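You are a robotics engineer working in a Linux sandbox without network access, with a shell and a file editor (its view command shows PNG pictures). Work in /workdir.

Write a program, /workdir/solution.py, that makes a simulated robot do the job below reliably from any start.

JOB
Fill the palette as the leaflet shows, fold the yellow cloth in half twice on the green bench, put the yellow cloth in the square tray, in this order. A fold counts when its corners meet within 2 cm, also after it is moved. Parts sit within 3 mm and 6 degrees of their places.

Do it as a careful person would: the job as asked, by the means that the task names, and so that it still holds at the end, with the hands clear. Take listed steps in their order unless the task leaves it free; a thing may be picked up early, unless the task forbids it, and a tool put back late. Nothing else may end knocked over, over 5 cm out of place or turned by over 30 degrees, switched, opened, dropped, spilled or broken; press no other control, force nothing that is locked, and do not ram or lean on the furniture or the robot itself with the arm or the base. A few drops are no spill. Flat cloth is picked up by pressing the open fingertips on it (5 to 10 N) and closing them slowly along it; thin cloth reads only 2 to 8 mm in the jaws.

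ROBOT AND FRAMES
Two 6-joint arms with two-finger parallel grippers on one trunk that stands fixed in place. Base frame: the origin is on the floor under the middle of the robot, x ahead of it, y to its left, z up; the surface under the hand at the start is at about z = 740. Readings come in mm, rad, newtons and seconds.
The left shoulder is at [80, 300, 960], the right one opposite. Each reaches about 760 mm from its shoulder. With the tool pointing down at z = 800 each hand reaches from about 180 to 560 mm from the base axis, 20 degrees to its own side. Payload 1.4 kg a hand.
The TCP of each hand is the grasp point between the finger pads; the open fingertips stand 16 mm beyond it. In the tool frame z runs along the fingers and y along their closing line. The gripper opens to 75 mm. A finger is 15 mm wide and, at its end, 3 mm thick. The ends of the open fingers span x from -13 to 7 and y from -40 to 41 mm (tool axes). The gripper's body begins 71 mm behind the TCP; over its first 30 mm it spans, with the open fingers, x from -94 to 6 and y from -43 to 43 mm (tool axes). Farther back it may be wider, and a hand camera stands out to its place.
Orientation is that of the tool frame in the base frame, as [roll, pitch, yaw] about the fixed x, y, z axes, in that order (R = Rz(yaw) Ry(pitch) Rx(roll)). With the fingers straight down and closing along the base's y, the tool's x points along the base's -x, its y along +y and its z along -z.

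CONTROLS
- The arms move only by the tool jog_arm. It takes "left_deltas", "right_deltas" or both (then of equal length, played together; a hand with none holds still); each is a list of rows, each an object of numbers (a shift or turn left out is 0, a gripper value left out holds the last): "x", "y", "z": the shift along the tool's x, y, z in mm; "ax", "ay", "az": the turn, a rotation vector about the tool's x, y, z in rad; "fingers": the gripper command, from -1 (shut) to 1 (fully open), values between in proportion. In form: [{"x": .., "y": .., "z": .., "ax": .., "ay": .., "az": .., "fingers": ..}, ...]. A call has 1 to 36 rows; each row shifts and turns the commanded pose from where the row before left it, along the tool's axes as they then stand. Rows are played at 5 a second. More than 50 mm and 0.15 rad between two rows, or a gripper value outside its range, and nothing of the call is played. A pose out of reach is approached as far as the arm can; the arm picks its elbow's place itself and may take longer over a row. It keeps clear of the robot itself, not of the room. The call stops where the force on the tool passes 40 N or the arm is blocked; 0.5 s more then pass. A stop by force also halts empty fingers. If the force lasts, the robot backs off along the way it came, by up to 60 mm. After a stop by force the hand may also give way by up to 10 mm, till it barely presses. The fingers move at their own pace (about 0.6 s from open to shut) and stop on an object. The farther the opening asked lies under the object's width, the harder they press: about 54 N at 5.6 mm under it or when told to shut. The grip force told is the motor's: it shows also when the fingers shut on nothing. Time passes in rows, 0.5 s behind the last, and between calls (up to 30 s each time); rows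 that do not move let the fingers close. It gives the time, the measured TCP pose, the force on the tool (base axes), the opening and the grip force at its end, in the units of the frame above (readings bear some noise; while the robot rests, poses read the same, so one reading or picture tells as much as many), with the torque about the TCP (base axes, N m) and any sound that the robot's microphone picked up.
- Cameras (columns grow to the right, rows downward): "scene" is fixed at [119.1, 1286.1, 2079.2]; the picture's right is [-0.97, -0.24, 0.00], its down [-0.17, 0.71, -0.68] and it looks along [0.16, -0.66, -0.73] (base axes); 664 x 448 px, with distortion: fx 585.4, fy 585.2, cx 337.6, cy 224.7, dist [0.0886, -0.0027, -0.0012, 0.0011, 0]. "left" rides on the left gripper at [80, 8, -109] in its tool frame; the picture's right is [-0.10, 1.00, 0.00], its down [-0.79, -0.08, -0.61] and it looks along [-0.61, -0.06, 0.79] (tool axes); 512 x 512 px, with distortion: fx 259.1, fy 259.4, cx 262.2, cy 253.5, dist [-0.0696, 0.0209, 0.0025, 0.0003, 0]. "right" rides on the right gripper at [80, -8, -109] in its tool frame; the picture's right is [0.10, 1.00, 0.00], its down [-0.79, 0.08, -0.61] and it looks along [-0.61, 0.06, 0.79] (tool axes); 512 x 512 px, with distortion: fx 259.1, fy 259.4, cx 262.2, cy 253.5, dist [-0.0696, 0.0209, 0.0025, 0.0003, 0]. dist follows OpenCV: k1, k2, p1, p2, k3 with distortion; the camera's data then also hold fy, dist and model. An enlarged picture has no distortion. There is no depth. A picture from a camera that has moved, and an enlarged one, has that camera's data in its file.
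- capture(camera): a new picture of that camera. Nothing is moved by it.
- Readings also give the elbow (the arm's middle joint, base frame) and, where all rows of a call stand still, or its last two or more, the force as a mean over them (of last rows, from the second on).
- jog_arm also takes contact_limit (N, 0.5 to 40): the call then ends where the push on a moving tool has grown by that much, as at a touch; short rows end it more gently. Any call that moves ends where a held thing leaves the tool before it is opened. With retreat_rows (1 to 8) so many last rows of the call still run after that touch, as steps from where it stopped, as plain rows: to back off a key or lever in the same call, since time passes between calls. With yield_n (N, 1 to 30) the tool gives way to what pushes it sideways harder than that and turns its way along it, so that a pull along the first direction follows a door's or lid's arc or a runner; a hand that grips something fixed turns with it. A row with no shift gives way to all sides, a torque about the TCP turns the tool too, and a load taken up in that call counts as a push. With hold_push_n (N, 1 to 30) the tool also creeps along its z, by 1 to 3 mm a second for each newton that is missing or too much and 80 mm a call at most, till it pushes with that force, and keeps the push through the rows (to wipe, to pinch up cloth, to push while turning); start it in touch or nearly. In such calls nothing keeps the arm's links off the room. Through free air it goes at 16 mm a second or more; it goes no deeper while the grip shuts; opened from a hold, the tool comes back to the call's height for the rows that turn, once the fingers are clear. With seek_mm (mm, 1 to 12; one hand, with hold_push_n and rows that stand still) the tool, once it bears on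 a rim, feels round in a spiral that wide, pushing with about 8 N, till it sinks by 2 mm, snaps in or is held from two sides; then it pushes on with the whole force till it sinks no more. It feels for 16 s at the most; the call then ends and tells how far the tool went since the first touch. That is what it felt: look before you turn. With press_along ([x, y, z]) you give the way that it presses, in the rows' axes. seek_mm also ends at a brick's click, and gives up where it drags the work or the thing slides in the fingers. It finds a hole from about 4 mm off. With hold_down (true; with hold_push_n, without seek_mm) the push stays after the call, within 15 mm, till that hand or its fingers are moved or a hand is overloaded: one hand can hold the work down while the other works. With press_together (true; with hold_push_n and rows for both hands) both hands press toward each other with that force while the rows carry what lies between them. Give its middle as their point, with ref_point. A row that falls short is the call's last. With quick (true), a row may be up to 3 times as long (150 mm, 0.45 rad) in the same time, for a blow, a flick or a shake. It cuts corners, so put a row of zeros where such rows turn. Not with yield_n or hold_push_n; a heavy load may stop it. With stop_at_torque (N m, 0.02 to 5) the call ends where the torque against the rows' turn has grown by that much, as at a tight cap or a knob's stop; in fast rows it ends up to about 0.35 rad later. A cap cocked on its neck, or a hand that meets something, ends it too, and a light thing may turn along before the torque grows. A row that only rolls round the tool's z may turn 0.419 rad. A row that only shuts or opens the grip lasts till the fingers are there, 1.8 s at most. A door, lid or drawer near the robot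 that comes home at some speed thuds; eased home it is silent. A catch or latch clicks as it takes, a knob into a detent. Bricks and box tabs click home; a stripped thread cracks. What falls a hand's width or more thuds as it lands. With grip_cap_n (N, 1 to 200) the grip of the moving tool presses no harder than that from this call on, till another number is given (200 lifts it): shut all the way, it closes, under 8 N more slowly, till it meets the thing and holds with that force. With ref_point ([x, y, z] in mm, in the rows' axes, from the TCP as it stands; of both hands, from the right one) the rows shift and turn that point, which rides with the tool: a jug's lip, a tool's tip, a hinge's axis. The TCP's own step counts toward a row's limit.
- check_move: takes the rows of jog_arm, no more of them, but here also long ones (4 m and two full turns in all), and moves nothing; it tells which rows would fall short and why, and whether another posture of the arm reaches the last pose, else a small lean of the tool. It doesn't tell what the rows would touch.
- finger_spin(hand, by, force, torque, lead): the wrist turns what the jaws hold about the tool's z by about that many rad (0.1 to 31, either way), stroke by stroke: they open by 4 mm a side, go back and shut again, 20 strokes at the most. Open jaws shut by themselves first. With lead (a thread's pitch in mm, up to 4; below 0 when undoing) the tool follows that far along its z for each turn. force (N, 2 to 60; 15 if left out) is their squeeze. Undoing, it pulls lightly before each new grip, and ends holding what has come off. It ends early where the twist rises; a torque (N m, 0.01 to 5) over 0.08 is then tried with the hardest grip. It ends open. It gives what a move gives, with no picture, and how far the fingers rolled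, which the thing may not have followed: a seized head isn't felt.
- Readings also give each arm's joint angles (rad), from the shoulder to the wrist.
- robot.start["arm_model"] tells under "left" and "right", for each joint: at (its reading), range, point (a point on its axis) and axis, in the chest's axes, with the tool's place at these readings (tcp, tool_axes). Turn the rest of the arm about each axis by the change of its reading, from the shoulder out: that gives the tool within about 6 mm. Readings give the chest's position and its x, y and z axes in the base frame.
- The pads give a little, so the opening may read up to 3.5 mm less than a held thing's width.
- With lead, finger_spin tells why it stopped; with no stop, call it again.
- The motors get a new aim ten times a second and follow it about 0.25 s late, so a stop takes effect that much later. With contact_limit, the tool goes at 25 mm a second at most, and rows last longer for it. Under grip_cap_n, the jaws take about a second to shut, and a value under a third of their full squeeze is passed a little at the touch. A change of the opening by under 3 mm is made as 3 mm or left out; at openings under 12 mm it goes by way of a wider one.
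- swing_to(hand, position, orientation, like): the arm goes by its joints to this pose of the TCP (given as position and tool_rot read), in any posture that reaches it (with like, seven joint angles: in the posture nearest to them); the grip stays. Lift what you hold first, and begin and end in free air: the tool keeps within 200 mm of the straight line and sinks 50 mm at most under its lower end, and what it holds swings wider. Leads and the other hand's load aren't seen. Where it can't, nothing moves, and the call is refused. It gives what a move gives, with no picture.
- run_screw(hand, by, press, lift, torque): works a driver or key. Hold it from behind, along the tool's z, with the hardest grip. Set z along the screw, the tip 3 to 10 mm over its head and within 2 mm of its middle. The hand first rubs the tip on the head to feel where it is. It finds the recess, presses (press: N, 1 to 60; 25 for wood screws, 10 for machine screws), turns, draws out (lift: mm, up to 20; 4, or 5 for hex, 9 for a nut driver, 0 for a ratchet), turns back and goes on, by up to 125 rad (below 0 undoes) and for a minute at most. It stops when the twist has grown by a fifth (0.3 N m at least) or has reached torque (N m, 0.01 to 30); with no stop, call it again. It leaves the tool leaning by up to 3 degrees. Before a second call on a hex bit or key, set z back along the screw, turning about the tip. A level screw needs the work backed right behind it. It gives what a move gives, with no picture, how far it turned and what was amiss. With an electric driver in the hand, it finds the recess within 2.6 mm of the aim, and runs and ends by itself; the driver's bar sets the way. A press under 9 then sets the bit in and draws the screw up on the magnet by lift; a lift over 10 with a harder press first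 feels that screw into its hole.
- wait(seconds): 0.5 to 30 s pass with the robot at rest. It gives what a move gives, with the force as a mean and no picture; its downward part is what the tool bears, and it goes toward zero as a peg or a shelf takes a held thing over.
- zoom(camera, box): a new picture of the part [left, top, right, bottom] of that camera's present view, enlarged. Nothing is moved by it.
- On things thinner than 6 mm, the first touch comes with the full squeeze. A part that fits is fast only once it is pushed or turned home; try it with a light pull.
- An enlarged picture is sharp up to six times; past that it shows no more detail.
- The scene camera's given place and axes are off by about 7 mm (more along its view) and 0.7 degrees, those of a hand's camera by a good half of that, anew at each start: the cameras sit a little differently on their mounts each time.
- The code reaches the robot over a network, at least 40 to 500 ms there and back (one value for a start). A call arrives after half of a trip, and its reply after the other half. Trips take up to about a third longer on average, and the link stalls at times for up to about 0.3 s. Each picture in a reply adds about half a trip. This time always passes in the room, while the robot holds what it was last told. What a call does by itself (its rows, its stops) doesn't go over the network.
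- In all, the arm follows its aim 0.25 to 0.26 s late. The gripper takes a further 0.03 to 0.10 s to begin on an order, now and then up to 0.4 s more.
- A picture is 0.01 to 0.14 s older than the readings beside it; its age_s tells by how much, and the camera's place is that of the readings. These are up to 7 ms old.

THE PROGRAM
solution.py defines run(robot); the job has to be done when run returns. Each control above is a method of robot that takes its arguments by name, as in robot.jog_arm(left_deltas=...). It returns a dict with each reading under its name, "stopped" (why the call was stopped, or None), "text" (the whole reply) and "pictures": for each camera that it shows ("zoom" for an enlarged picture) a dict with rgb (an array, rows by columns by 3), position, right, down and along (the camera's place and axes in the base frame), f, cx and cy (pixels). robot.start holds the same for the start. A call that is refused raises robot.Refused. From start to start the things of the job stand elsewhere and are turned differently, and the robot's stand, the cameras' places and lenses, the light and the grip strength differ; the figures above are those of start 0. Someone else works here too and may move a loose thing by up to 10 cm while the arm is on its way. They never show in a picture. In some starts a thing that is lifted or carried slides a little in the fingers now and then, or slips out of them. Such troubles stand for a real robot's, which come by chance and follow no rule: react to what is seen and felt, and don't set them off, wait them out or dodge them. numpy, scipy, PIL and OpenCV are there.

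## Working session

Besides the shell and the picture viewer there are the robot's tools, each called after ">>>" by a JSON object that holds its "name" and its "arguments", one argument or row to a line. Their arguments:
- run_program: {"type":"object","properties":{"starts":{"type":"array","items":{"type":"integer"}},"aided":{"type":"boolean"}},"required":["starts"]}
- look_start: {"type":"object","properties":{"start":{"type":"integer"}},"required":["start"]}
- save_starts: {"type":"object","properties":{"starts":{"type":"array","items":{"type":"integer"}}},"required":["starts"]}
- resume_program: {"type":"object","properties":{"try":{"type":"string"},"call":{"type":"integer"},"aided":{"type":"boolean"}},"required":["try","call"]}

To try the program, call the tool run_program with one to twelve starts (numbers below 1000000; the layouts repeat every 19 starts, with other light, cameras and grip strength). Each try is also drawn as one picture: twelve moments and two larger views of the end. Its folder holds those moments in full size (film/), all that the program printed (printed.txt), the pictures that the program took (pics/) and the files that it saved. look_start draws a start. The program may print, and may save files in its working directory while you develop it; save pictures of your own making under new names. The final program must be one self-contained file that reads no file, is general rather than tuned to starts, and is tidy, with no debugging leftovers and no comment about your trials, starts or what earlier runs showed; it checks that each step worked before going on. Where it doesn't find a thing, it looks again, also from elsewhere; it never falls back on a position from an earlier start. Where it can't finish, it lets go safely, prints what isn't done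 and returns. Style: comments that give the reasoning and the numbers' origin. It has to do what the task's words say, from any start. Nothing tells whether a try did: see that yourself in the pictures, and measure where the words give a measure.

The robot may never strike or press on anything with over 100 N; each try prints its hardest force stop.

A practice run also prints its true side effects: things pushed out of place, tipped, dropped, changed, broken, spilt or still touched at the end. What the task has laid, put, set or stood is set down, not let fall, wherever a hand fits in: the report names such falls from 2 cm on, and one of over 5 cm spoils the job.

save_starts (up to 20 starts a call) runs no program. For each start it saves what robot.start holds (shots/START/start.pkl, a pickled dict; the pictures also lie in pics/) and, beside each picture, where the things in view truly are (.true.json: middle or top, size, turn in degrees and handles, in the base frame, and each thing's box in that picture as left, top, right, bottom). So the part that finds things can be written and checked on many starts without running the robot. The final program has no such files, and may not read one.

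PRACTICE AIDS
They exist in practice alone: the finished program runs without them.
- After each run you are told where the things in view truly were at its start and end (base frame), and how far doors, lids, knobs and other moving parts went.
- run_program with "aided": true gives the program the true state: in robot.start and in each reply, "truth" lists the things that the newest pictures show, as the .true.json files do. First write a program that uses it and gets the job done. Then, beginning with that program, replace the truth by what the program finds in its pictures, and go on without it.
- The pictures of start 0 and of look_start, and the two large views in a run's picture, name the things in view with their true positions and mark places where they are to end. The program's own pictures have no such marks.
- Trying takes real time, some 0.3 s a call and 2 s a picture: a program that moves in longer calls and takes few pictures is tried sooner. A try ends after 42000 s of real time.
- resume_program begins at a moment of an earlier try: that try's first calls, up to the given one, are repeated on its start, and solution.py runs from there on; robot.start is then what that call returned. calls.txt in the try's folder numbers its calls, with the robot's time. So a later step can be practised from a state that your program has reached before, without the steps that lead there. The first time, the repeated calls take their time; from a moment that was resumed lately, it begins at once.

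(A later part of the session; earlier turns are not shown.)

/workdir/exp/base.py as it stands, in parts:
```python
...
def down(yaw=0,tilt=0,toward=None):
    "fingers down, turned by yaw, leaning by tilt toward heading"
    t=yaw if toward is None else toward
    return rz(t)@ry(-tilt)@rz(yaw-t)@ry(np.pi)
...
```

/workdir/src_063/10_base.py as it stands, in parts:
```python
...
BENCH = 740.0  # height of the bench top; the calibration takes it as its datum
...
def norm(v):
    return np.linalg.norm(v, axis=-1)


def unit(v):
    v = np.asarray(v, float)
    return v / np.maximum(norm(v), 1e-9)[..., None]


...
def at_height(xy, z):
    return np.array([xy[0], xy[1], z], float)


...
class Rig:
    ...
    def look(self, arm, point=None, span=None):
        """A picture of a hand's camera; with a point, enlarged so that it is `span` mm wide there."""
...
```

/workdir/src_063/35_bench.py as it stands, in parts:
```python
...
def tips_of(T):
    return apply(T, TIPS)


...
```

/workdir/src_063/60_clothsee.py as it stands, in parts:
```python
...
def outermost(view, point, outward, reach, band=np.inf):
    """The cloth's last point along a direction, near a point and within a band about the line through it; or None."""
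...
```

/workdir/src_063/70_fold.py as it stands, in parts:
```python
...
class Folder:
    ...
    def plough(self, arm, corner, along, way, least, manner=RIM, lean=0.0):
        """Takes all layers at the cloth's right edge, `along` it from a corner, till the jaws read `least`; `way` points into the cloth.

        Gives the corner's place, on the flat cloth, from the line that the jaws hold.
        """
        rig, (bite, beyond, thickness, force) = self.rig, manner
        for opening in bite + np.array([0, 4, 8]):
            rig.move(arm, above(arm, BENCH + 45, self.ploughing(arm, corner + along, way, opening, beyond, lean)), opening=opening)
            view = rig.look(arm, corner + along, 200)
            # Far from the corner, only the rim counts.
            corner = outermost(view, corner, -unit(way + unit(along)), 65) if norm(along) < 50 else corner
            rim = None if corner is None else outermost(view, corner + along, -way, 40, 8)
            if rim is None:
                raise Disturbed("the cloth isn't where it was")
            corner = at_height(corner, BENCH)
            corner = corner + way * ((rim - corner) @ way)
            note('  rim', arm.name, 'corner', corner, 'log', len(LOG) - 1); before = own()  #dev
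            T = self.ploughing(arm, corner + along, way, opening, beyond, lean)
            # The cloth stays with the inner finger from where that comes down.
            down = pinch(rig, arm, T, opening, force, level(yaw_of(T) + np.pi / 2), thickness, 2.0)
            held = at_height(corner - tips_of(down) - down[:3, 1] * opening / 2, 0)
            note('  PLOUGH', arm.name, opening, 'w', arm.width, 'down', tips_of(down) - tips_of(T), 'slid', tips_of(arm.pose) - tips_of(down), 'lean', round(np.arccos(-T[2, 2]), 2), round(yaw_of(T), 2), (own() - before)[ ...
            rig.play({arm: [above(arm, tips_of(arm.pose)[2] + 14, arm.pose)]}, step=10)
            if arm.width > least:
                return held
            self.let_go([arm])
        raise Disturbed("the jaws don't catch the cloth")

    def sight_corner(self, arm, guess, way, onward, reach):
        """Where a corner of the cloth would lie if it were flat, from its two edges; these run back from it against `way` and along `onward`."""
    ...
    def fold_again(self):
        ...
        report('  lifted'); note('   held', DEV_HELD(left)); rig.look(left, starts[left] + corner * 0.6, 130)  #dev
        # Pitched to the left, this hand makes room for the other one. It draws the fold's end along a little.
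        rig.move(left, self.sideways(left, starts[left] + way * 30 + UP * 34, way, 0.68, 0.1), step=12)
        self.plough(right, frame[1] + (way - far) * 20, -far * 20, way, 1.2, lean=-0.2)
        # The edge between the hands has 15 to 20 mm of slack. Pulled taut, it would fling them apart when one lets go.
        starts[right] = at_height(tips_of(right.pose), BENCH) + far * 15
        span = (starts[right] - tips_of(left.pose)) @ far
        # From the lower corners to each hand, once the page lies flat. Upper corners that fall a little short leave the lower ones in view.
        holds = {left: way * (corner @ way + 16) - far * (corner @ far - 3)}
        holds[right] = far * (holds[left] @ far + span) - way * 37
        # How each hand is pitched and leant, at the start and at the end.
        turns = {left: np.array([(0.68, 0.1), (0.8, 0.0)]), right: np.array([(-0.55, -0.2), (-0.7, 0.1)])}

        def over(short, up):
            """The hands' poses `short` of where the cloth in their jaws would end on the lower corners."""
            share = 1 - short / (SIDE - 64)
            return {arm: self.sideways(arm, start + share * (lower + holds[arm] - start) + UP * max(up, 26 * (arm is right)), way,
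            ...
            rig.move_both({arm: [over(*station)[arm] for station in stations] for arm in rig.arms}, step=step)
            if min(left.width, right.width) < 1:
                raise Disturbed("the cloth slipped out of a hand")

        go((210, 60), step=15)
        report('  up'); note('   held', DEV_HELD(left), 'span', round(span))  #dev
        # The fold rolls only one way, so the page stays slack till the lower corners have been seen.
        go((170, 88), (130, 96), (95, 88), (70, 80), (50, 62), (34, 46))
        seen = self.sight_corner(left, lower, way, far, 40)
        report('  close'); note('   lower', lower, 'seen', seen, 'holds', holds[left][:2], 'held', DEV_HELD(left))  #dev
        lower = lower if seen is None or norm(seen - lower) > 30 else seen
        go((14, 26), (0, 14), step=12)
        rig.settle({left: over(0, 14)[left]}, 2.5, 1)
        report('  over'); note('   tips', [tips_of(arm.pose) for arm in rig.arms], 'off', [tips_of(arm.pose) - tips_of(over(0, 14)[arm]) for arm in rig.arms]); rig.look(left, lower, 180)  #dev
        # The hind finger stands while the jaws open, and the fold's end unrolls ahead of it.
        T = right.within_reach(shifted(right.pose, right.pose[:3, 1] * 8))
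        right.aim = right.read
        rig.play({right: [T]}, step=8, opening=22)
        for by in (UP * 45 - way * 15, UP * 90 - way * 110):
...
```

```bash
cd /workdir && cat src/60_clothsee.py; cat exp/e43.py; cat exp/dev3.py; cat mk3.sh final.sh
```

```text
# ------------------------------------------------------------------ seeing the cloth

SIDE = 308.0           # of the square cloth, measured on pictures of it spread out
CLOTH_TOP = BENCH + 1.5


class Tip:
    """A point of the cloth's outline in one picture, as it would lie if it were flat on the bench."""

    def __init__(self, view, one, other):
        """`one` and `other` are the outline's points on its two sides, from the tip outward."""
        lines = []
        for side in (one[3:], other[3:]):
            middle = side.mean(0)
            along = np.linalg.svd(side - middle)[2][0]
            lines.append((middle, along * np.sign(along @ (side[-1] - side[0]))))
        (a, self.first), (b, self.second) = lines
        meet = a + self.first * np.linalg.lstsq(np.column_stack([self.first, -self.second]), b - a, rcond=None)[0][0]
        self.blunt = norm(meet - one[0])
        self.bent = max(np.std(np.cross(side - middle, along)[:, 2]) for side, (middle, along) in zip((one[3:], other[3:]), lines))
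        self.point = meet if self.blunt < 3 else one[0]
        self.inward = unit(self.first + self.second)
        self.angle = np.arccos(np.clip(self.first @ self.second, -1, 1))
        self.view = view
        # A real corner that lies flat is square, straight to 0.25 mm and sharp to 1.5 mm; the end of a fold is rounder.
        self.doubt = (abs(self.angle - np.pi / 2) / (35 * DEG) + max(0, self.bent - 0.25) / 0.5 + max(0, self.blunt - 1.5) / 1.5)


def tips_in(view, reach=22):
    """The pointed parts of the cloth's outline, each judged by `reach` mm on both sides."""
    yellow = cv2.morphologyEx(materials(view)[2].astype(np.uint8), cv2.MORPH_OPEN, np.ones((2, 2), np.uint8))
    clear = cv2.erode(view.clear_of_hand().astype(np.uint8), np.ones((5, 5), np.uint8), borderValue=0)
    tips = []
    for contour in cv2.findContours(yellow, cv2.RETR_EXTERNAL, cv2.CHAIN_APPROX_NONE)[0]:
        if cv2.contourArea(contour) < 1000:
            continue
        pixels = ndimage.gaussian_filter1d(contour[:, 0].astype(float), 1.0, axis=0, mode="wrap")
        points = view.on_plane(pixels, CLOTH_TOP)
        run = np.r_[0, np.cumsum(norm(np.diff(points, axis=0)))]
        steps = np.arange(0, run[-1], 1.0)
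        free = np.interp(steps, run, sample(clear, pixels)) > 0.99
        points = np.column_stack([np.interp(steps, run, column) for column in points.T])
        sense = np.sign(np.cross(points, np.roll(points, -1, axis=0))[:, 2].sum())
        turn = 0
        for span in (reach // 3, reach):
            back, ahead = points - np.roll(points, span, axis=0), np.roll(points, -span, axis=0) - points
            turn = turn + sense * np.arctan2(np.cross(back, ahead)[:, 2], (back * ahead).sum(1)) / 2
        peaks = (turn == ndimage.maximum_filter1d(turn, reach, mode="wrap")) & (turn > 45 * DEG)
        for index in np.flatnonzero(peaks & ndimage.minimum_filter1d(free, reach + 1, mode="wrap")):
            sides = [(index + way * np.arange(reach)) % len(points) for way in (-1, 1)]
            tips.append(Tip(view, *(points[side[free[side]]] for side in sides)))
    return tips


def crossing(sightings):
    """Where the rays (view, point on the bench) meet, and by how much they miss that place."""
    across = [np.eye(3) - np.outer(ray, ray) for ray in (unit(point - view.pose[:3, 3]) for view, point in sightings)]
    points = [point for _, point in sightings]
    lowest = 0.003 * np.outer(UP, UP)  # a lone ray ends on the bench
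    meet = np.linalg.solve(sum(across) + lowest, sum(A @ point for A, point in zip(across, points)) + lowest @ points[0])
    return meet, max(norm(A @ (meet - point)) for A, point in zip(across, points))


class Corner:
    """Where the rays to some tips meet, and how doubtful it is that a real corner lies flat there."""

    def __init__(self, tips):
        self.point, self.miss = crossing([(tip.view, tip.point) for tip in tips])
        self.height = self.point[2] - CLOTH_TOP
        self.inward = unit(sum(tip.inward for tip in tips))
        lone = len({tip.view.arm for tip in tips}) == 1
        self.doubt = np.median([tip.doubt for tip in tips]) + max(0, self.height - 6) / 15 + 0.7 * lone
        self.point[2] = BENCH


class End:
    """A place to take the cloth by: a `flat` corner, or else something pointed. Its merit tells how likely a corner is in it."""

    def __init__(self, point, inward, merit, flat=False, height=0.0):
        self.point, self.inward, self.merit, self.flat, self.height = point, inward, merit, flat, max(height, 0)

    def forms(self):
        """A flat corner whose edge the hand doesn't get at can still be taken like any pointed end."""
        return [self, End(self.point, self.inward, self.merit, False, self.height)] if self.flat else [self]


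class Cloth:
    """The cloth as pictures from several places show it."""

    grid = Grid((100, -600), (800, 600), 2.0)

    def __init__(self, views):
        grid = self.grid
        yellow, other = np.zeros((2,) + grid.shape)
        for view in views:
            mask = ndimage.binary_fill_holes(materials(view)[2])
            yellow += view.from_above(mask, grid, CLOTH_TOP)
            other += view.from_above(view.clear_of_hand(4) & ~mask, grid, CLOTH_TOP)
        self.mask = ndimage.binary_fill_holes(largest_part(ndimage.binary_opening(yellow > other + 0.4, iterations=2)))
        self.points = grid.points(BENCH)[self.mask]
        self.area = len(self.points) * grid.cell ** 2
        if self.area < 4000:
            raise Disturbed("the cloth is nowhere to be seen")
        self.middle = self.points.mean(0)
        self.whole = (yellow + other)[ndimage.binary_dilation(self.mask, iterations=2)].min() > 0.3
        to_cloth = depth_inside(~self.mask, grid.cell)
        tips = sorted((tip for view in views for tip in tips_in(view) if grid.sample(to_cloth, tip.point[None])[0] < 25), key=lambda tip: tip.doubt)
        self.corners = []
        while tips:
            same = [tips.pop(0)]
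            for tip in sorted(tips, key=lambda tip: norm(tip.point - same[0].point)):
                joined = Corner(same + [tip])
                if all(tip.view is not each.view for each in same) and tip.inward @ same[0].inward > 0.6 and joined.miss < 5 and -12 < joined.height < 50:
                    same.append(tip)
                    tips.remove(tip)
            if all(norm(Corner(same).point - corner.point) > 12 for corner in self.corners):
                self.corners.append(Corner(same))

    def frame(self):
        """The corners of the smallest rectangle round the cloth: near right, far right, far left, near left."""
        box = np.array([at_height(xy, BENCH) for xy in cv2.boxPoints(cv2.minAreaRect(self.points[:, :2].astype(np.float32)))])
        return np.array(sorted(box, key=lambda corner: heading(corner - box.mean(0))))

    def axes(self):
        """The directions of the frame's sides: to the left, and away from the robot."""
        frame = self.frame()
        way = unit(frame[2] + frame[3] - frame[0] - frame[1])
        return way, np.cross(way, UP)

    def lies_as(self, length, width):
        """Whether the outline fills a rectangle of about that size; the round of a fold adds some millimetres."""
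        frame = self.frame()
        sides = np.sort(norm(frame[:2] - frame[1:3]))
        return np.abs(sides - [width + 5, length + 5]).max() < 25 and self.area > 0.8 * sides.prod()

    def corner_near(self, point, within):
        return min((corner for corner in self.corners if norm(corner.point - point) < within), key=lambda corner: corner.doubt, default=None)

    def ends(self):
        """Flat corners, the narrow lobes that the corners of a heap roll up into, and what else is pointed."""
        grid, places, ends = self.grid, self.grid.points(BENCH), []
        # A disc of 30 mm radius that is moved about in the outline gets within 13 mm of a square corner.
        core = depth_inside(self.mask, grid.cell) > 30
        beyond = (depth_inside(~core, grid.cell) - 30) * self.mask
        labels, count = ndimage.label(beyond > 4)
        for cell in ndimage.maximum_position(beyond, labels, range(1, count + 1)):
            if beyond[cell] > 15 and core.any():
                point = places[cell]
                last = places[(labels == labels[cell]) & (beyond > beyond[cell] - 15)].mean(0)
                inward = unit(min(places[core], key=lambda place: norm(place - last)) - last)
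                ends.append(End(last + inward * ((point - last) @ inward), inward, np.interp(beyond[cell], [15, 24, 45], [0.8, 1.2, 1.5])))
        for corner in self.corners:
            wedge = corner.point + 55 * np.array([level(heading(corner.inward) + turn) for turn in (-0.5, 0, 0.5)])
            flat = corner.doubt < 2 and grid.sample(self.mask, wedge).min() > 0.5
            merit = np.interp(corner.doubt, [0.6, 2, 6], [1.5, 0.6, 0.2]) if flat else np.interp(corner.doubt, [2, 6], [0.5, 0.2])
            rivals = [end for end in ends if norm(end.point - corner.point) < 35]
            if all(end.merit < merit + 0.3 * flat for end in rivals):
                ends = [end for end in ends if end not in rivals] + [End(corner.point, corner.inward, merit, flat, corner.height)]
        return ends


def see_cloth(rig, middle):
    """Both hands look down on the cloth, on its near part and on its far part."""
    draw_back(rig)
    for _ in range(3):
        views = []
        for x in np.clip(middle[0] + np.array([-105, 10]), [255, 300], [400, 470]):
            places = {arm: np.array([x, np.clip(middle[1], -130, 130) + arm.side * 150, 1000]) for arm in rig.arms}
            rig.move_both({arm: [leaning(arm, place, 0.0)] for arm, place in places.items()}, opening=JAW)
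            views += [rig.look(arm, middle, 470) for arm in rig.arms]
        cloth = Cloth(views)
        if cloth.whole and norm(cloth.middle - middle) < 110:
            break
        middle = cloth.middle
    return cloth


def yellow_near(view, point, reach):
    """The places level with a point, and within a reach of it, at which a picture shows the nearest piece of cloth."""
    grid, z = Grid(point - reach, point + reach, 0.6), max(point[2], CLOTH_TOP)
    places = grid.points(z)
    distance = norm(places - point)
    yellow = ndimage.binary_opening(view.from_above(materials(view)[2], grid, z) > 0.5, iterations=2) & (distance < reach)
    labels, _ = ndimage.label(yellow)
    return places[yellow & (labels == labels.flat[np.where(yellow, distance, np.inf).argmin()])]


def outermost(view, point, outward, reach, band=np.inf):
    """The cloth's last point along a direction, near a point and within a band about the line through it; or None."""
    places = yellow_near(view, point, reach)
    places = places[abs((places - point) @ np.cross(UP, outward)) < band]
    if len(places) < 50:
        return None
    along = places @ outward
    last = places[along > along.max() - 0.7].mean(0)
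    return last if norm(last - point) < reach - 4 else None


def rims_in(view, yellow):
    """Mask of the thin lines and sharp steps in the cloth; stains and shadows are softer or shorter."""
    bright = view.colour[..., :2].sum(2)
    bright = bright / np.sqrt(blur(bright, 6) + 20)  # grain grows with the root of the brightness
    x, y = np.mgrid[-9:10, -9:10]
    fine, soft = np.zeros((2,) + bright.shape)
    for angle in np.arange(12) * np.pi / 12:
        for lines, width in ((fine, 1.2), (soft, 3.0)):
            across, along = (x * np.cos(angle) + y * np.sin(angle)) / width, (y * np.cos(angle) - x * np.sin(angle)) / 3.5
            bell = np.exp(-(across ** 2 + along ** 2) / 2)
            kernel = bell * (across ** 2 - (bell * across ** 2).sum() / bell.sum()) / bell.sum()
            np.maximum(lines, abs(cv2.filter2D(bright, -1, kernel)), out=lines)
    labels, _ = ndimage.label(fine > 2 * np.median(fine[yellow]) + 0.3 * ndimage.maximum_filter(soft, 5), np.ones((3, 3)))
    lengths = np.array([0] + [np.hypot(*[part.stop - part.start for part in box]) for box in ndimage.find_objects(labels)])
    return (lengths > 26)[labels]


def stacked_corners(view, corner, outward):
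    """The corners that a close picture shows where several ought to meet, the top one first; None if no flat one lies on top.

    The top corner is the tip of the outermost wedge of cloth that no rim crosses. The others show in the outline.
    """
    tint = blur(view.colour[..., 0] - view.colour[..., 2], 0.8)  # the cloth tints the shadow beside it, but only faintly
    yellow = materials(view)[2] & (tint > 0.3 * ndimage.maximum_filter(tint, 9)) & (tint > 0.17 * ndimage.maximum_filter(tint, 45))
    yellow = ndimage.binary_fill_holes(largest_part(ndimage.binary_opening(yellow, iterations=2)))
    if not yellow.any():
        return None
    grid, z = Grid(corner - 100, corner + 100, 0.5), CLOTH_TOP + 4
    places = grid.points(z)
    cloth, hidden = view.from_above(yellow, grid, z) > 0.5, view.from_above(view.clear_of_hand(4), grid, z) < 0.5
    disc = cv2.getStructuringElement(cv2.MORPH_ELLIPSE, (31, 31))  # a stain at the rim bites a notch out of the outline
    whole = cv2.morphologyEx(cloth.astype(np.uint8), cv2.MORPH_CLOSE, disc)
    smooth = cloth & (view.from_above(rims_in(view, yellow), grid, z) < 0.3)
    wedge = np.zeros((281, 281), np.float32)
    cv2.fillConvexPoly(wedge, np.int32([140.5 - cells * level(heading(outward) + turn)[:2] for cells, turn in ((0, 0), (124, -0.42), (124, 0.42))]), 1)
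    fits = smooth & (cv2.filter2D((~smooth & ~hidden).astype(np.float32), -1, wedge) < 2.5)
    if not fits.any():
        return None
    columns, rows = max(cv2.findContours(whole, cv2.RETR_EXTERNAL, cv2.CHAIN_APPROX_NONE)[0], key=len)[:, 0].T
    outline, share = places[rows, columns], blur(whole, 5)[rows, columns]
    seen = ~ndimage.binary_dilation(hidden, iterations=8)[rows, columns] & (norm(outline - corner) < 55)
    if not seen.any():
        return None
    # Cloth fills half of the ring round a point of a straight edge, a quarter of that round a corner.
    sharp = seen & (share == ndimage.minimum_filter1d(share, 25, mode="wrap")) & (share < 0.42)
    top, last = (points[(points @ outward).argmax()] for points in (places[fits], outline[seen]))
    return np.vstack([top + outward * 1.5, last, outline[sharp]])
# the real loop; after a success the cloth is undone and folded again
LIMIT[:]=[5000,25,3000]
def main(rig,pal):
    F=ready(rig,pal); mishaps=0; force=[False]; g=F.gap_at
    F.gap_at=lambda *a: 999 if force[0] else g(*a)
    while True:
        try:
            force[0]&=F.folded
            if F.advance(mishaps%4==3): STORY.append('\n DONE true %.0f real %d\n'%(gaps_true()[-1],time.time()-T0)); force[0]=True
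            mishaps=0
        except Disturbed as e: trouble(e); mishaps+=1; F.put_down()


# ---- dev helpers
import pickle,time,os,traceback
np.set_printoptions(precision=1,suppress=True,linewidth=200)
LOG=[]; TAG=['']; _D=dict(centre=[0,0,0],yaw=0,tilt=0,own_corners=[[0,0,0]]*4,lies_open=0,top_z=0); TRUTH={k:dict(_D) for k in ('yellow cloth','square tray','china palette','no paint')}; LIMIT=[6000,60,6500]; TROUBLES=[0]; T0=time.time()
class Spy:
    def __init__(s,robot): s.r=robot; s.start=robot.start; s.Refused=robot.Refused; s.time=robot.start.get('time',0); s.note(robot.start); s.last=robot.start
    def note(s,r):
        for t in r.get('truth') or []:
            if 'centre' in t: TRUTH[t['name']]=t
        s.time=r.get('time',s.time); s.last=r
        if 'time' in r: s.reading=r
    def __getattr__(s,n):
        f=getattr(s.r,n)
        def g(**k):
            s.calls=s.__dict__.get('calls',0)+1
            if s.time-s.start.get('time',0)>LIMIT[0] or time.time()-T0>LIMIT[2]: raise KeyboardInterrupt('watchdog time')
            if TROUBLES[0]>LIMIT[1]: raise KeyboardInterrupt('watchdog troubles')
            r=f(**k); s.note(r)
            if 'time' in r and 'yellow cloth' in TRUTH: print(s.calls,TAG[0],r['time'],r['left_position'],r['right_position'],r['left_gripper_width'],r['right_gripper_width'],r['left_ft_force'][2],r['right_ft_force'][2],TRUTH['yellow cloth']['own_corners'],file=open('trace.txt','a'))
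            odd=[x for x in r if len(x)>22 and 'joint' not in x and 'times' not in x]
            if odd or r.get('stopped'): note('  call',s.calls,n,r.get('stopped'),[(x,r[x]) for x in odd])
            return r
        return g
_look=Rig.look
def look(self,arm,*a):
    v=_look(self,arm,*a)
    LOG.append(dict(cam=arm.name,tag=TAG[0],pic=dict(rgb=v.rgb,f=v.focal[0],fy=v.focal[1],cx=v.centre[0],cy=v.centre[1],dist=v.dist),read=v.read,width=v.width,errors=arm.errors.copy(),given=arm.given_mount,wb=arm.white_balance,
        truth={k:dict(t) for k,t in TRUTH.items()},time=self.robot.time,call=self.robot.__dict__.get('calls',0),poses={a.name:a.pose for a in self.arms},widths={a.name:a.width for a in self.arms}))
    v.index=len(LOG)-1
    return v
Rig.look=look
class Jpg:
    def __init__(s,a): s.b=cv2.imencode('.jpg',np.ascontiguousarray(a),[cv2.IMWRITE_JPEG_QUALITY,93,cv2.IMWRITE_JPEG_SAMPLING_FACTOR,cv2.IMWRITE_JPEG_SAMPLING_FACTOR_444])[1]
    def __reduce__(s): return cv2.imdecode,(s.b,1)
def save(**k): pickle.dump([dict(l,pic=dict(l['pic'],rgb=Jpg(l['pic']['rgb']))) for l in LOG],open('log.pkl','wb')); pickle.dump(k,open('state.pkl','wb'))
def true_pose(name):
    t=TRUTH[name]; return pose(t['centre'],rot_z(t['yaw']*DEG))
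START=int(os.path.basename(os.getcwd()).split('start')[-1].split('_')[0]) if 'start' in os.path.basename(os.getcwd()) else -1
def scene(rig,box=None,tag=None):
    p=(rig.robot.capture(camera='scene')['pictures']['scene'] if box is None else rig.robot.zoom(camera='scene',box=box)['pictures']['zoom'])
    LOG.append(dict(cam='scene',tag=tag or TAG[0],pic=p,truth={k:dict(t) for k,t in TRUTH.items()},time=rig.robot.time,call=rig.robot.calls))
def scene_at(rig,p,size=500,tag=None):
    c=rig.robot.start['pictures']['scene']
    q=apply(inverse(camera_pose(c)),p); u=q[:2]/q[2]*c['f']+[c['cx'],c['cy']]; h=size/2/q[2]*c['f']
    u=np.clip(u,h,[664-h,448-h]); scene(rig,[int(u[0]-h),int(u[1]-h),int(u[0]+h),int(u[1]+h)],tag)
def own(): return np.array(TRUTH['yellow cloth']['own_corners'])
STATE={}
def note(*a):
    TROUBLES[0]+=str(a[0]).startswith('TROUBLE'); print(*a,file=open('notes.txt','a'))
def pan_errs(pans):
    o=[]
    for p in pans:
        tn=min([k for k in TRUTH if 'paint' in k],key=lambda k:norm(p.middle-TRUTH[k]['centre'])); u=TRUTH[tn]
        o.append(f"{p.hue}/{tn.split()[0]} {p.middle-u['centre']} {np.arccos(p.pose[2,2])/DEG:.0f}/{u['tilt']} {p.shade:.2f}")
    return o
def report(tag):
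    C=own(); t=TRUTH['yellow cloth']; D=sorted(norm(C[i]-C[j]) for i in range(4) for j in range(i))
    note(tag,C.astype(int).tolist(),'d',np.round(D).astype(int),t['lies_open'],t['top_z'])
    return D
IDX=[0,1,2,3]
_report=report
def report(tag):
    C=own()
    if tag=='  back':
        o=np.argsort(C[:,2]); h,t=sorted(o[:2],key=lambda i:-C[i,1]),sorted(o[2:],key=lambda i:-C[i,1]); IDX[:]=[h[0],t[0],t[1],h[1]]
    if not IDX or TAG[0].startswith('round'): return _report(tag)
    C=C[IDX]; t=TRUTH['yellow cloth']; D=sorted(norm(C[i]-C[j]) for i in range(4) for j in range(i)); I=lambda v:np.round(v).astype(int).tolist()
    if D[-1]>200: note(tag,'L1',I(C[0]),'2-1',I(C[1]-C[0]),'| L4',I(C[3]),'3-4',I(C[2]-C[3]),'d',I([norm(C[1]-C[0]),norm(C[2]-C[3])]),'top',t['top_z'],'log',len(LOG))
    else: note(tag,'L1',I(C[0]),'2',I(C[1]-C[0]),'3',I(C[2]-C[0]),'4',I(C[3]-C[0]),'max',I(D[-1]),'top',t['top_z'],'log',len(LOG))
    return D
def trouble(e): note('TROUBLE',e,[(f.name,f.lineno) for f in traceback.extract_tb(e.__traceback__)][1:])
def DEV_HELD(arm): return apply(inverse(arm.pose),own()[IDX][2:]).round().astype(int).tolist()

STORY=[]
def gaps_true():
    C=own(); return sorted(norm(C[i]-C[j]) for i in range(4) for j in range(i))
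def DEV_GAP(gaps):
    D=gaps_true(); report('   true'); STORY.append('%s[%s|%d]'%(TAG[0][:2],'/'.join('%.0f'%g for g in gaps),D[-1] if D[-1]<150 else D[1]))
def DEV_SEEN(F):
    c=F.cloth; f=c.frame(); TAG[0]='round' if not F.folded else 'look'; report('SEEN'); TAG[0]='look'
    note('  area %.2f'%(c.area/SIDE**2),c.whole,norm(f-np.roll(f,1,0)),'call',F.rig.robot.calls,'log',len(LOG),'t',F.rig.robot.time,'real',round(time.time()-T0))
    for k in c.corners: note('    ',k.point[:2],'h %.0f doubt %.1f true %.0f'%(k.height,k.doubt,norm(own()[:,:2]-k.point[:2]).min()))
def _mark(cls,name,letter):
    f=getattr(cls,name)
    def g(*a,**k):
        STORY.append(letter)
        try: return f(*a,**k)
        except Disturbed: STORY.append('!'); raise
    setattr(cls,name,g)
for _n,_l in (('spread','s'),('fetch','fetch'),('open_up','open'),('fold_anew','anew'),('fold_once','F1'),('fold_again','F2'),('put_in_tray','T')): _mark(Folder,_n,_l)
_plan=Folder.plan_room
def _plan_room(F): STORY.append('pans(t%d,r%d,tr%d)'%(F.rig.robot.time,time.time()-T0,TROUBLES[0])); _plan(F)
Folder.plan_room=_plan_room
def setup(robot,fresh=False):
    "rig with the calibration cached for this start"
    robot=Spy(robot); f=f'/workdir/cal/{START}.pkl'
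    if os.path.exists(f) and not fresh:
        c=pickle.load(open(f,'rb'))
        if 'left' not in robot.start.get('pictures',{}) or 'right' not in robot.start['pictures']:
            robot.start=dict(robot.wait(seconds=.5)); robot.start['pictures']={n:dict(p,rgb=np.zeros((512,512,3),'u1')) for n,p in c['pics'].items()}
        rig=Rig(robot)
        for a in rig.arms: a.given_mount=c[a.name]['given']; a.set_errors(c[a.name]['errors']); a.white_balance=c[a.name]['wb']
        return rig,c['pal']
    rig=Rig(robot); TAG[0]='cal'; pal=calibrate(rig)
    pics={n:{k:v for k,v in robot.start['pictures'][n].items() if k!='rgb'} for n in ('left','right')}
    c={a.name:dict(given=a.given_mount,errors=a.errors,wb=a.white_balance) for a in rig.arms}|dict(pal=pal,pics=pics)
    pickle.dump(c,open('cal.pkl','wb'))
    try: pickle.dump(c,open(f,'wb'))
    except Exception as e: print('cannot cache',e)
    return rig,pal
def dev_clear(F):
    "carries pans that lie in the cloth's place onto the palette"
    rig=F.rig; a=rig.left; k=0
    for n,t in list(TRUTH.items()):
        if 'paint pan' not in n or t['centre'][1]>F.place[1]+SIDE/2+32 or F.bench.grid.sample(F.bench.to_cloth,np.array([t['centre']]))[0]<1 or t['centre'][1]>F.palette[1,3]-112 and t['centre'][1]>F.place[1]+SIDE/2+20: continue
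        p=np.array(t['centre'],float); T=stance(F.bench,a,at_height(p,max(744,t['foot_top_z'][1]-12)),t['yaw']*DEG)
        if T is None: continue
        rig.move(a,above(a,BENCH+70),above(a,BENCH+70,T),shifted(T,UP*25),opening=42); rig.play({a:[T]},step=15); rig.fingers([a],0)
        rig.play({a:[above(a,BENCH+70),leaning(a,apply(F.palette,[-60+45*(k%3),25-50*(k//3),0])*[1,1,0]+UP*(BENCH+70),0),leaning(a,apply(F.palette,[-60+45*(k%3),25-50*(k//3),0])*[1,1,0]+UP*(BENCH+24),0)]}); rig.fingers([a],45); k+=1
    rig.move(a,above(a)); note('cleared',k)

RNG=np.random.default_rng(START+1000*int(os.path.basename(os.getcwd())[:3]) if START>=0 else 0)
def say(tag):
    "true corner offsets into the story"
    C=own()[IDX]; I=lambda v:','.join('%d'%round(x) for x in v); D=gaps_true(); report(tag)
    STORY.append('\n %s '%tag+('%s | %s'%(I(C[1]-C[0]),I(C[2]-C[3])) if D[-1]>150 else '%s | %s | %s = %d'%(I(C[1]-C[0]),I(C[2]-C[0]),I(C[3]-C[0]),D[-1])))
def ready(rig,pal):
    F=Folder(rig,pal); F.plan_room(); dev_clear(F); end=apply(pal,PALETTE_CORNERS)[:,1].min(); by=RIGHTMOST+SIDE/2+ROOM+4-end
    if by>9:
        G=Filler(rig,pal); G.bench=F.bench
        def chk(): 
            rig.move(rig.left,above(rig.left)); rig.robot.capture(camera='scene'); t=TRUTH['china palette']; t=t if t['centre'][0] else dict(centre=pal[:3,3]+[0,by,0],yaw=heading(pal[:3,0])/DEG); d=wrap(2*(t['yaw']*DEG-heading(pal[:3,0])))/2
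            G.palette=pose(at_height(t['centre'],PALETTE_TOP),rot_z(d)@pal[:3,:3])
        G.check_palette=chk; G.slide_palette(pal[1,3]+by); F.palette=G.palette; F.plan_room()
    F.move_tray(F.tray_aside,22,.14); return F
def until(F,done,rounds):
    for _ in range(rounds):
        if done(): return True
        try: F.advance(False)
        except Disturbed as e: trouble(e); F.put_down()
    return done()
def run(robot):
    rig=None
    try:
        rig,pal=setup(robot); main(rig,pal)
    except (Exception,KeyboardInterrupt) as e:
        tb=traceback.extract_tb(e.__traceback__); print('EXC',repr(e)[:150],[(f.name,f.lineno) for f in tb][1:])
    finally:
        print(' '.join(STORY),'| real',round(time.time()-T0),file=open('story.txt','w')); save()

def VARIANT():
    v=[(70,.8),(52,1.0)][RNG.integers(2)]; STORY.append('v%d'%v[0]); return v
def DEV_TOP(arm,step,hold,before):
    P=apply(inverse(arm.pose),own()[IDX]); d=own()[IDX]-before[IDX]
    note('  TOP',arm.name,'step',step,'w',arm.width,'inset',hold.inset[:2],'moved',np.round(d).astype(int).tolist(),'in tool',np.round(P).astype(int).tolist())
    STORY.append('%s%.1f:%.1f'%(arm.name[0],step,arm.width))
#!/bin/sh
# dev build of an experiment on the cloth
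cd /workdir; cat src/[1-8]*.py exp/dev3.py "$@" > solution.py; python3 exp/names.py solution.py
#!/bin/sh
# the tidy build
cd /workdir; { cat head.txt; cat src/*.py | grep -v '#dev'; } > solution.py; python3 exp/names.py solution.py
```

```bash
cd /workdir && sed -n 228,245p src/70_fold.py; cat exp/h1.py | head -60; ls runs | tail -15; cat runs/063_start*/story.txt | head -120
```

```text
            rig.move(arm, above(arm, BENCH + 40, arm.pose), step=15)
            hold.tips, hold.opening = hold.tips + (level(hold.across) if hold.end.flat else hold.end.inward) * 2, hold.opening + 4
        raise Disturbed("the jaws don't catch the cloth")

    def take(self, holds):
        """Brings the hands in from their own sides and takes the holds, the doubtful one first; tells whether they get at them."""
        grips = self.grips_for(holds)
        if grips is None:
            return False
        note('TAKE', [(a.name, bool(h.end.flat), round(float(h.end.merit), 1), int(norm(own() - h.end.point).argmin()), round(norm(own() - h.end.point).min())) for a, h in holds.items()])  #dev
        wide = {arm: arm.within_reach(shifted(T, [0, arm.side * 50, 110])) for arm, T in grips.items()}
        self.rig.move_both({arm: [above(arm), wide[arm], above(arm, BENCH + 70, T)] for arm, T in grips.items()}, opening=40)
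        for arm in sorted(grips, key=lambda arm: holds[arm].end.flat):
            self.catch(arm, grips[arm], holds[arm])
        return True

    def let_go(self, arms, opening=30):
        self.rig.fingers(arms, opening, 2)
"corner offsets call by call in a tagged step: h1.py RUN TAG starts"
import sys,re,numpy as np,ast
np.set_printoptions(precision=0,suppress=True,linewidth=200)
for s in sys.argv[3:]:
    rows=[]
    for l in open(f'/workdir/runs/{sys.argv[1]}_start{s}/trace.txt'):
        m=re.match(r'(\d+) (\S*) ([\d.]+) (\[.*?\]) (\[.*?\]) (\S+) (\S+) (\S+) (\S+) (\[.*\])',l); rows.append((int(m[1]),m[2],np.array(eval(m[4])),float(m[6]),float(m[8]),np.array(eval(m[10]))))
    last=None
    for i,(k,t,p,w,f,C) in enumerate(rows):
        if t!=sys.argv[2]: last=None; continue
        if last is None: o=np.argsort(C[:,2]); print('--',s)
        if last is None or abs(C-last).max()>1.5: C_=C[o]; print(k,p,w,f,'|',C_[0],*(C_[1:]-C_[0]).astype(int).tolist())
        last=C
061_start110
061_start111
062_start100
063_start10
063_start14
063_start19
063_start2
063_start21
063_start25
063_start28
063_start38
063_start44
063_start47
063_start6
063_start9
pans(t0,r0,tr0) pans(t60,r63,tr0) s s F1 
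 fold1 9,9,-2 | -1,4,1 ch[13/13|12] ch[5/4|12] F2 
 fold2 5,5,0 | 7,6,13 | 14,-1,12 = 18 
 iron2 4,5,1 | 5,8,10 | 10,3,10 = 14 st[14/9|14] T v70 
 tray 4,3,0 | 3,6,10 | 5,5,12 = 13 in[11/8|13] 
 DONE true 14 real 1125
 open r-1.5:3.2 
 bared 5,4,0 | -7,48,8 l-1.5:2.0 s s ! s s s ! s s F1 
 fold1 -25,-16,0 | -5,8,17 ch[32/32|29] anew l-1.5:2.0 r-1.5:2.2 F1 | real 3001
pans(t0,r0,tr0) s s F1 ! ! ch[9/1|13] ch[47/37|13] anew l-1.5:2.7 r-1.5:2.3 F1 s ! s s s s ! s s F1 
 fold1 5,11,7 | 8,14,2 ch[10/10|16] ch[17/17|16] F2 
 fold2 4,12,2 | 7,1,15 | 9,4,18 = 20 
 iron2 4,12,2 | 10,2,12 | 7,5,14 = 16 st[14/12|16] T v52 
 tray 0,3,4 | 3,-16,16 | 0,-18,21 = 27 in[24/26|27] open r-1.5:3.4 
 bared -1,3,3 | 0,9,-4 l-1.5:2.3 s ! s | real 3006
pans(t0,r0,tr0) pans(t71,r74,tr0) s s F1 
 fold1 2,2,10 | -1,7,1 ch[10/4|10] ch[8/7|10] F2 
 fold2 1,3,8 | 1,8,10 | 1,-1,11 = 12 
 iron2 1,3,7 | 0,8,9 | -1,2,10 = 12 st[6/4|12] T v70 
 tray 0,4,5 | -5,7,8 | -8,0,9 = 12 in[8/8|12] 
 DONE true 12 real 1191
 open r-1.5:2.2 
 bared 0,4,6 | -87,186,-15 l-1.5:4.2 s F1 s ! s s s F1 
 fold1 8,2,-1 | -14,24,-2 ch[17/13|27] ch[30/13|27] F2 
 fold2 10,3,1 | -18,-10,5 | 0,-9,18 = 31 | real 3006
pans(t0,r0,tr0) s s F1 
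 fold1 5,4,3 | 18,9,2 ch[6/4|20] ch[10/10|20] F2 
 fold2 -11,-5,1 | 6,29,3 | -4,9,10 = 38 
 iron2 -11,-6,0 | -1,33,5 | -6,14,8 = 40 st[34/36|40] open r-1.5:2.1 
 bared -12,-5,0 | -83,189,-25 l-1.5:0.0 l-0.5:2.3 s F1 
 fold1 3,4,5 | -14,12,-1 ch[7/6|18] ch[20/19|18] F2 
 fold2 5,6,1 | 8,4,12 | 28,6,4 = 28 
 iron2 6,6,1 | 8,4,12 | 25,8,5 = 26 st[26/26|26] 
 stroke 5,6,1 | 7,4,10 | 18,10,5 = 21 st[20/42|21] open r-1.5:3.4 
 bared 6,7,6 | -17,-1,-31 l-1.5:2.5 s F1 
 fold1 1,-3,2 | 8,-13,7 ch[4/2|16] ch[11/9|16] F2 
 fold2 0,3,1 | -3,10,18 | 6,-15,7 = 28 
 iron2 1,3,1 | -9,12,13 | 8,-11,6 = 29 st[10/14|29] T v70 
 tray 1,1,1 | -17,8,5 | 4,-15,7 = 31 in[22/21|31] | real 3000
pans(t0,r0,tr0) s s F1 
 fold1 5,10,5 | -7,9,0 ch[11/11|12] ch[11/11|12] F2 
 fold2 2,10,1 | 7,34,0 | 13,20,7 = 34 
 iron2 1,9,2 | 5,33,2 | 12,21,8 = 33 st[34/32|33] open r-1.5:2.1 
 bared 1,10,1 | -144,147,-29 l-1.5:0.0 l-0.5:1.8 s F1 
 fold1 1,0,3 | 15,11,21 ch[4/1|28] ch[58/21|28] anew l-1.5:2.9 r-1.5:2.3 s s s s s s F1 
 fold1 -6,-5,-8 | 14,9,26 ch[9/7|30] ch[21/17|30] F2 
 fold2 -3,-6,-5 | 9,18,-6 | -2,-2,13 = 29 
 iron2 -3,-7,-4 | 6,18,-5 | -8,-3,5 = 27 | real 3000
pans(t0,r0,tr0) pans(t53,r61,tr0) s ! s s F1 
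 fold1 4,4,1 | -1,5,0 ch[5/6|5] ch[6/6|5] F2 
 fold2 3,3,1 | -2,8,6 | 3,3,7 = 10 
 iron2 3,4,1 | -2,11,2 | 3,10,4 = 11 st[5/5|11] T v52 
 tray 1,1,1 | -5,14,5 | -7,2,8 = 15 in[13/15|15] 
 DONE true 16 real 1156
 open r-1.5:4.1 
 bared 0,1,2 | -15,27,20 l-1.5:2.2 s s s s s s F1 
 fold1 23,11,-17 | -1,9,-3 ch[44/35|30] anew l-1.5:2.6 r-1.5:2.6 | real 3006
pans(t0,r0,tr0) s s F1 
 fold1 4,6,1 | 2,6,2 ch[1/1|7] ch[7/6|7] F2 
 fold2 1,5,1 | 3,16,12 | 9,1,18 = 20 
 iron2 1,4,1 | 1,18,6 | 2,14,15 = 20 st[9/7|20] T v52 
 tray -2,1,2 | -3,13,16 | -3,9,20 = 22 in[10/7|22] 
 DONE true 22 real 1169
 open r-1.5:2.2 
 bared -1,2,1 | -25,-9,13 ! fetch s s s F1 s s F1 
 fold1 21,7,1 | -5,5,-1 ch[33/35|22] anew l-1.5:0.0 l-0.5:3.7 r-1.5:0.0 r-0.5:1.8 s | real 3001
pans(t0,r0,tr0) pans(t56,r64,tr0) s s F1 
 fold1 5,6,-6 | -4,7,-2 ch[28/17|9] ch[9/9|9] F2 
 fold2 3,6,2 | 4,-6,23 | 9,-20,21 = 32 
 iron2 2,6,1 | 0,3,4 | 2,-6,10 = 15 st[15/15|15] 
 stroke 3,5,1 | 0,2,4 | -1,-5,7 = 12 st[14/12|12] T v70 
 tray 0,5,2 | -2,5,5 | -4,-7,9 = 14 in[16/14|14] 
 DONE true 14 real 1151
 open r-1.5:2.2 
 bared 1,5,2 | -118,178,-52 l-1.5:2.4 s F1 
 fold1 -3,-5,1 | 7,-1,2 ch[15/7|7] ch[29/12|7] F2 
 fold2 -17,-15,0 | -16,6,5 | -24,-14,7 = 28 
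 iron2 -15,-16,0 | -17,4,0 | -24,-12,8 = 28 st[19/18|28] 
 stroke -15,-17,0 | -17,4,0 | -25,-12,6 = 28 st[19/19|28] open r-1.5:2.8 
 bared -15,-14,0 | -121,168,-58 l-1.5:2.6 s F1 
 fold1 2,-3,9 | -1,14,3 ch[14/8|14] ch[16/12|14] F2 
 fold2 1,4,2 | 2,6,4 | 4,-7,6 = 13 
 iron2 1,4,2 | 1,6,3 | -2,-4,6 = 10 st[10/11|10] T v52 | real 3009
pans(t0,r0,tr0) pans(t53,r61,tr0) s s F1 
 fold1 -2,-7,1 | 2,14,2 ch[11/6|14] ch[20/14|14] F2 ! ch[11/4|14] ch[21/14|14] F2 
 fold2 0,0,1 | -10,18,16 | -8,-4,32 = 33 
 iron2 0,0,1 | -16,24,7 | -14,6,16 = 29 st[18/18|29] 
 stroke 0,0,1 | -16,24,3 | -18,7,11 = 29 st[16/16|29] T v52 
 tray -1,1,2 | -15,3,20 | -11,-11,23 = 27 in[17/15|27] 
 DONE true 28 real 1240
 open r-1.5:2.5 
 bared 0,0,2 | -123,166,-36 l-1.5:2.3 s F1 
 fold1 19,0,2 | 2,2,2 ch[38/34|19] anew l-1.5:3.5 r-1.5:4.3 s s s s s | real 3004
pans(t0,r0,tr0) s s F1 
 fold1 2,5,2 | 0,6,2 ch[1/1|6] ch[6/7|6] F2 
 fold2 -1,2,3 | 4,19,2 | 1,9,7 = 19 
 iron2 0,2,3 | 3,19,1 | 4,17,6 = 19 st[18/5|19] T v52 
 tray -1,1,2 | -3,11,11 | -3,0,12 = 15 in[14/14|15] 
 DONE true 16 real 1163
 open r-1.5:7.8 
 bared -2,2,2 | -4,24,12 ! fetch s s s s s s | real 3008
pans(t0,r0,tr0) pans(t57,r61,tr0) s s F1 
 fold1 7,8,3 | 0,7,2 ch[11/10|11] ch[7/6|11] F2 
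 fold2 4,7,1 | 4,23,1 | 2,10,5 = 23 
 iron2 4,8,1 | 3,23,0 | 4,21,2 = 23 st[21/23|23] 
 stroke 4,7,1 | 2,23,0 | 1,22,3 = 23 st[3/2|23] T v70 
 tray 1,4,1 | -3,16,0 | -4,14,4 = 16 in[3/2|16] 
 DONE true 16 real 1204
 open r-1.5:4.0 
 bared 3,3,1 | -16,34,-16 ! fetch s s s F1 
 fold1 3,2,1 | -1,11,1 ch[6/5|11] ch[10/10|11] F2 
 fold2 0,5,1 | -6,2,6 | -7,-2,10 = 13 
 iron2 0,6,1 | -6,3,5 | -9,-2,10 = 15 st[12/7|15] T v52 
 tray -3,3,2 | -6,-3,16 | -8,-20,27 = 34 in[20/23|34] open r-1.5:2.1 
 bared -2,3,2 | -106,163,-17 | real 3019
pans(t0,r0,tr0) s s F1 
 fold1 5,9,1 | 0,8,2 ch[10/10|10] ch[9/8|10] F2 
 fold2 1,7,1 | 4,4,10 | 9,-4,10 = 16 
 iron2 0,5,1 | 3,3,6 | 5,-4,9 = 13 st[13/26|13] T v70 
 tray -2,3,1 | -1,3,5 | -4,-8,9 = 13 in[13/11|13] 
```

```bash
cd /workdir && python3 - <<'EOF'
import re
p='src/70_fold.py'; s=open(p).read()
def rep(a,b,n=1):
    global s
    assert s.count(a)==n,(a,s.count(a))
    s=s.replace(a,b)
# 1
rep("""        seen = self.sight_corner(left, lower, way, far, 40)
""","""        seen = outermost(rig.look(left, lower + (far - way) * 20, 230), lower, unit(way - far), 40)
""")
rep("lower = lower if seen is None or norm(seen - lower) > 30 else seen","lower = lower if seen is None or norm(seen - lower) > 30 else at_height(seen, BENCH)")
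rep("far * (corner @ far - 3)}","far * (corner @ far - 1)}")
# 2
rep("""        rig, (bite, beyond, thickness, force) = self.rig, manner
""","""        rig, (bite, beyond, thickness, force) = self.rig, manner
        edge = np.inf
""")
rep("""            corner = corner + way * ((rim - corner) @ way)
""","""            corner = corner + way * ((rim - corner) @ way)
            edge = min(edge + 5, rim @ way)  # a try that fails drags the cloth by 5 mm, and leaves its rim curled back
""")
rep("held = at_height(corner - tips_of(down) - down[:3, 1] * opening / 2, 0)","held = at_height(corner + way * (edge - corner @ way) - tips_of(down) - down[:3, 1] * opening / 2, 0)")
open(p,'w').write(s)
EOF
grep -n "rim left\|PLOUGH left" runs/063_start2[15]/notes.txt | head -12 | cut -c1-260; grep -n "TRAY_FLOOR\b" src/10_base.py src/50_tray.py; cat src/50_tray.py
```

```text
runs/063_start21/notes.txt:65:  rim left corner [307.7 -95.  740. ] log 36
runs/063_start21/notes.txt:66:  PLOUGH left 36.0 w 2.3 down [2.1 1.  4.5] slid [-3.2 16.3  1. ] lean 0.0 0.02 [[-1, -3, 0], [-1, -4, -1], [2, 4, 4], [8, 12, 0]] corner [-27.4 -31.5] held [[31, -13, 14], [18, -15, 18]]
runs/063_start21/notes.txt:67:  rim left corner [300.5 -90.2 740. ] log 37
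runs/063_start21/notes.txt:68:  PLOUGH left 40.0 w 2.6 down [1.3 1.9 4.5] slid [ 1.9 15.   0.7] lean 0.0 0.02 [[0, 0, 0], [1, 0, 0], [8, 15, 25], [-7, 29, 12]] corner [-26.6 -36.4] held [[25, -4, -12], [22, -1, 8]]
runs/063_start21/notes.txt:278:  rim left corner [ 296.1 -103.7  740. ] log 129
runs/063_start21/notes.txt:279:  PLOUGH left 36.0 w 2.6 down [2.4 0.7 4.6] slid [-3. 17.  1.] lean 0.0 0.07 [[0, -3, 0], [0, -2, 0], [4, 10, 6], [8, 18, 20]] corner [-26.3 -32.4] held [[10, 0, -12], [20, -3, 0]]
runs/063_start25/notes.txt:86:  rim left corner [ 288.9 -109.2  740. ] log 48
runs/063_start25/notes.txt:87:  PLOUGH left 36.0 w 3.0 down [0.5 2.6 6. ] slid [ 0.9 15.8  0.8] lean 0.0 -0.04 [[-1, -4, 0], [-1, -4, 0], [5, 22, 15], [14, 24, 16]] corner [-27.6 -31.6] held [[27, 0, 5], [17, -3, 3]]
runs/063_start25/notes.txt:114:  rim left corner [292.   50.3 740. ] log 66
runs/063_start25/notes.txt:115:  PLOUGH left 58.0 w 9.2 down [1.4 1.7 3.6] slid [-0.6 22.6  0.6] lean 0.0 0.0 [[-1, -6, 0], [-1, -6, 0], [-1, -5, 0], [-2, -4, 0]] corner [-53.4 -47.7] held [[54, 109, 36], [50, 110, 34]]
src/50_tray.py:6:TRAY_FLOOR, TRAY_TOP = BENCH + 5, BENCH + 30
src/50_tray.py:26:    return shifted(T, UP * TRAY_FLOOR)


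# ------------------------------------------------------------------ the tray

TRAY_HALF, TRAY_WALL = 110.0, 6.0
TRAY_FLOOR, TRAY_TOP = BENCH + 5, BENCH + 30


def find_tray(views):
    """The tray's pose at the height of its floor, turned by less than 45 degrees."""
    def shape(x, y):
        out = np.maximum(abs(x), abs(y)) - TRAY_HALF
        band, around = (out > -18) & (out < 0), (out >= 0) & (out < 18)
        return band / band.sum() - around / around.sum()

    # Upright walls stand where the pictures show wood both at their foot and at their top.
    grid = Bench.grid
    wood, other = np.zeros((2,) + grid.shape)
    for view in views:
        green, wooden, _ = materials(view)
        wood += view.from_above(wooden, grid, TRAY_TOP)
        other += np.maximum(view.from_above(green, grid, BENCH), view.from_above(green, grid, TRAY_TOP))
    score, T = match_shape(np.clip(wood, 0, 1) * np.clip(1 - other, 0, 1), grid, shape, 185, np.arange(-45, 45, 1.5) * DEG)
    if score < 0.55:
        raise Disturbed("the tray is nowhere to be seen")
    return shifted(T, UP * TRAY_FLOOR)


def slide_tray(rig, bench, tray, goal):
    """Takes the tray by its right wall, and slides it along the bench to another pose: sideways first, then in or out."""
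    arm = rig.right
    wall = at_height(apply(tray, [0, TRAY_WALL / 2 - TRAY_HALF, 0]), TRAY_TOP - 14)
    moves = [T @ inverse(tray) for T in (shifted(goal, [tray[0, 3] - goal[0, 3], 0, 0]), goal)]
    ways = [(cost, T) for cost, T in stances(bench, arm, wall, heading(tray[:3, 1]))
            if all(bench.allows(arm, move @ T, BENCH + 25, 0.04) for move in moves)]
    if not ways:
        raise Disturbed("the hand can't get at the tray")
    T = min(ways, key=lambda way: way[0])[1]
    rig.move(arm, above(arm), above(arm, BENCH + 90, T), shifted(T, UP * 30), opening=26)
    rig.settle({arm: shifted(T, UP * 30)}, 2, 2)
    rig.move(arm, T, step=10)
    rig.fingers([arm], 0)
    held = 2 < arm.width < 10
    if held:
        rig.move(arm, *[move @ T for move in moves], step=15)
        rig.settle({arm: moves[-1] @ T}, 4, 2)
    rig.fingers([arm], 22)
    rig.move(arm, shifted(arm.pose, UP * 30), above(arm), step=25)
    if not held:
        raise Disturbed("the jaws didn't close on the tray")
```

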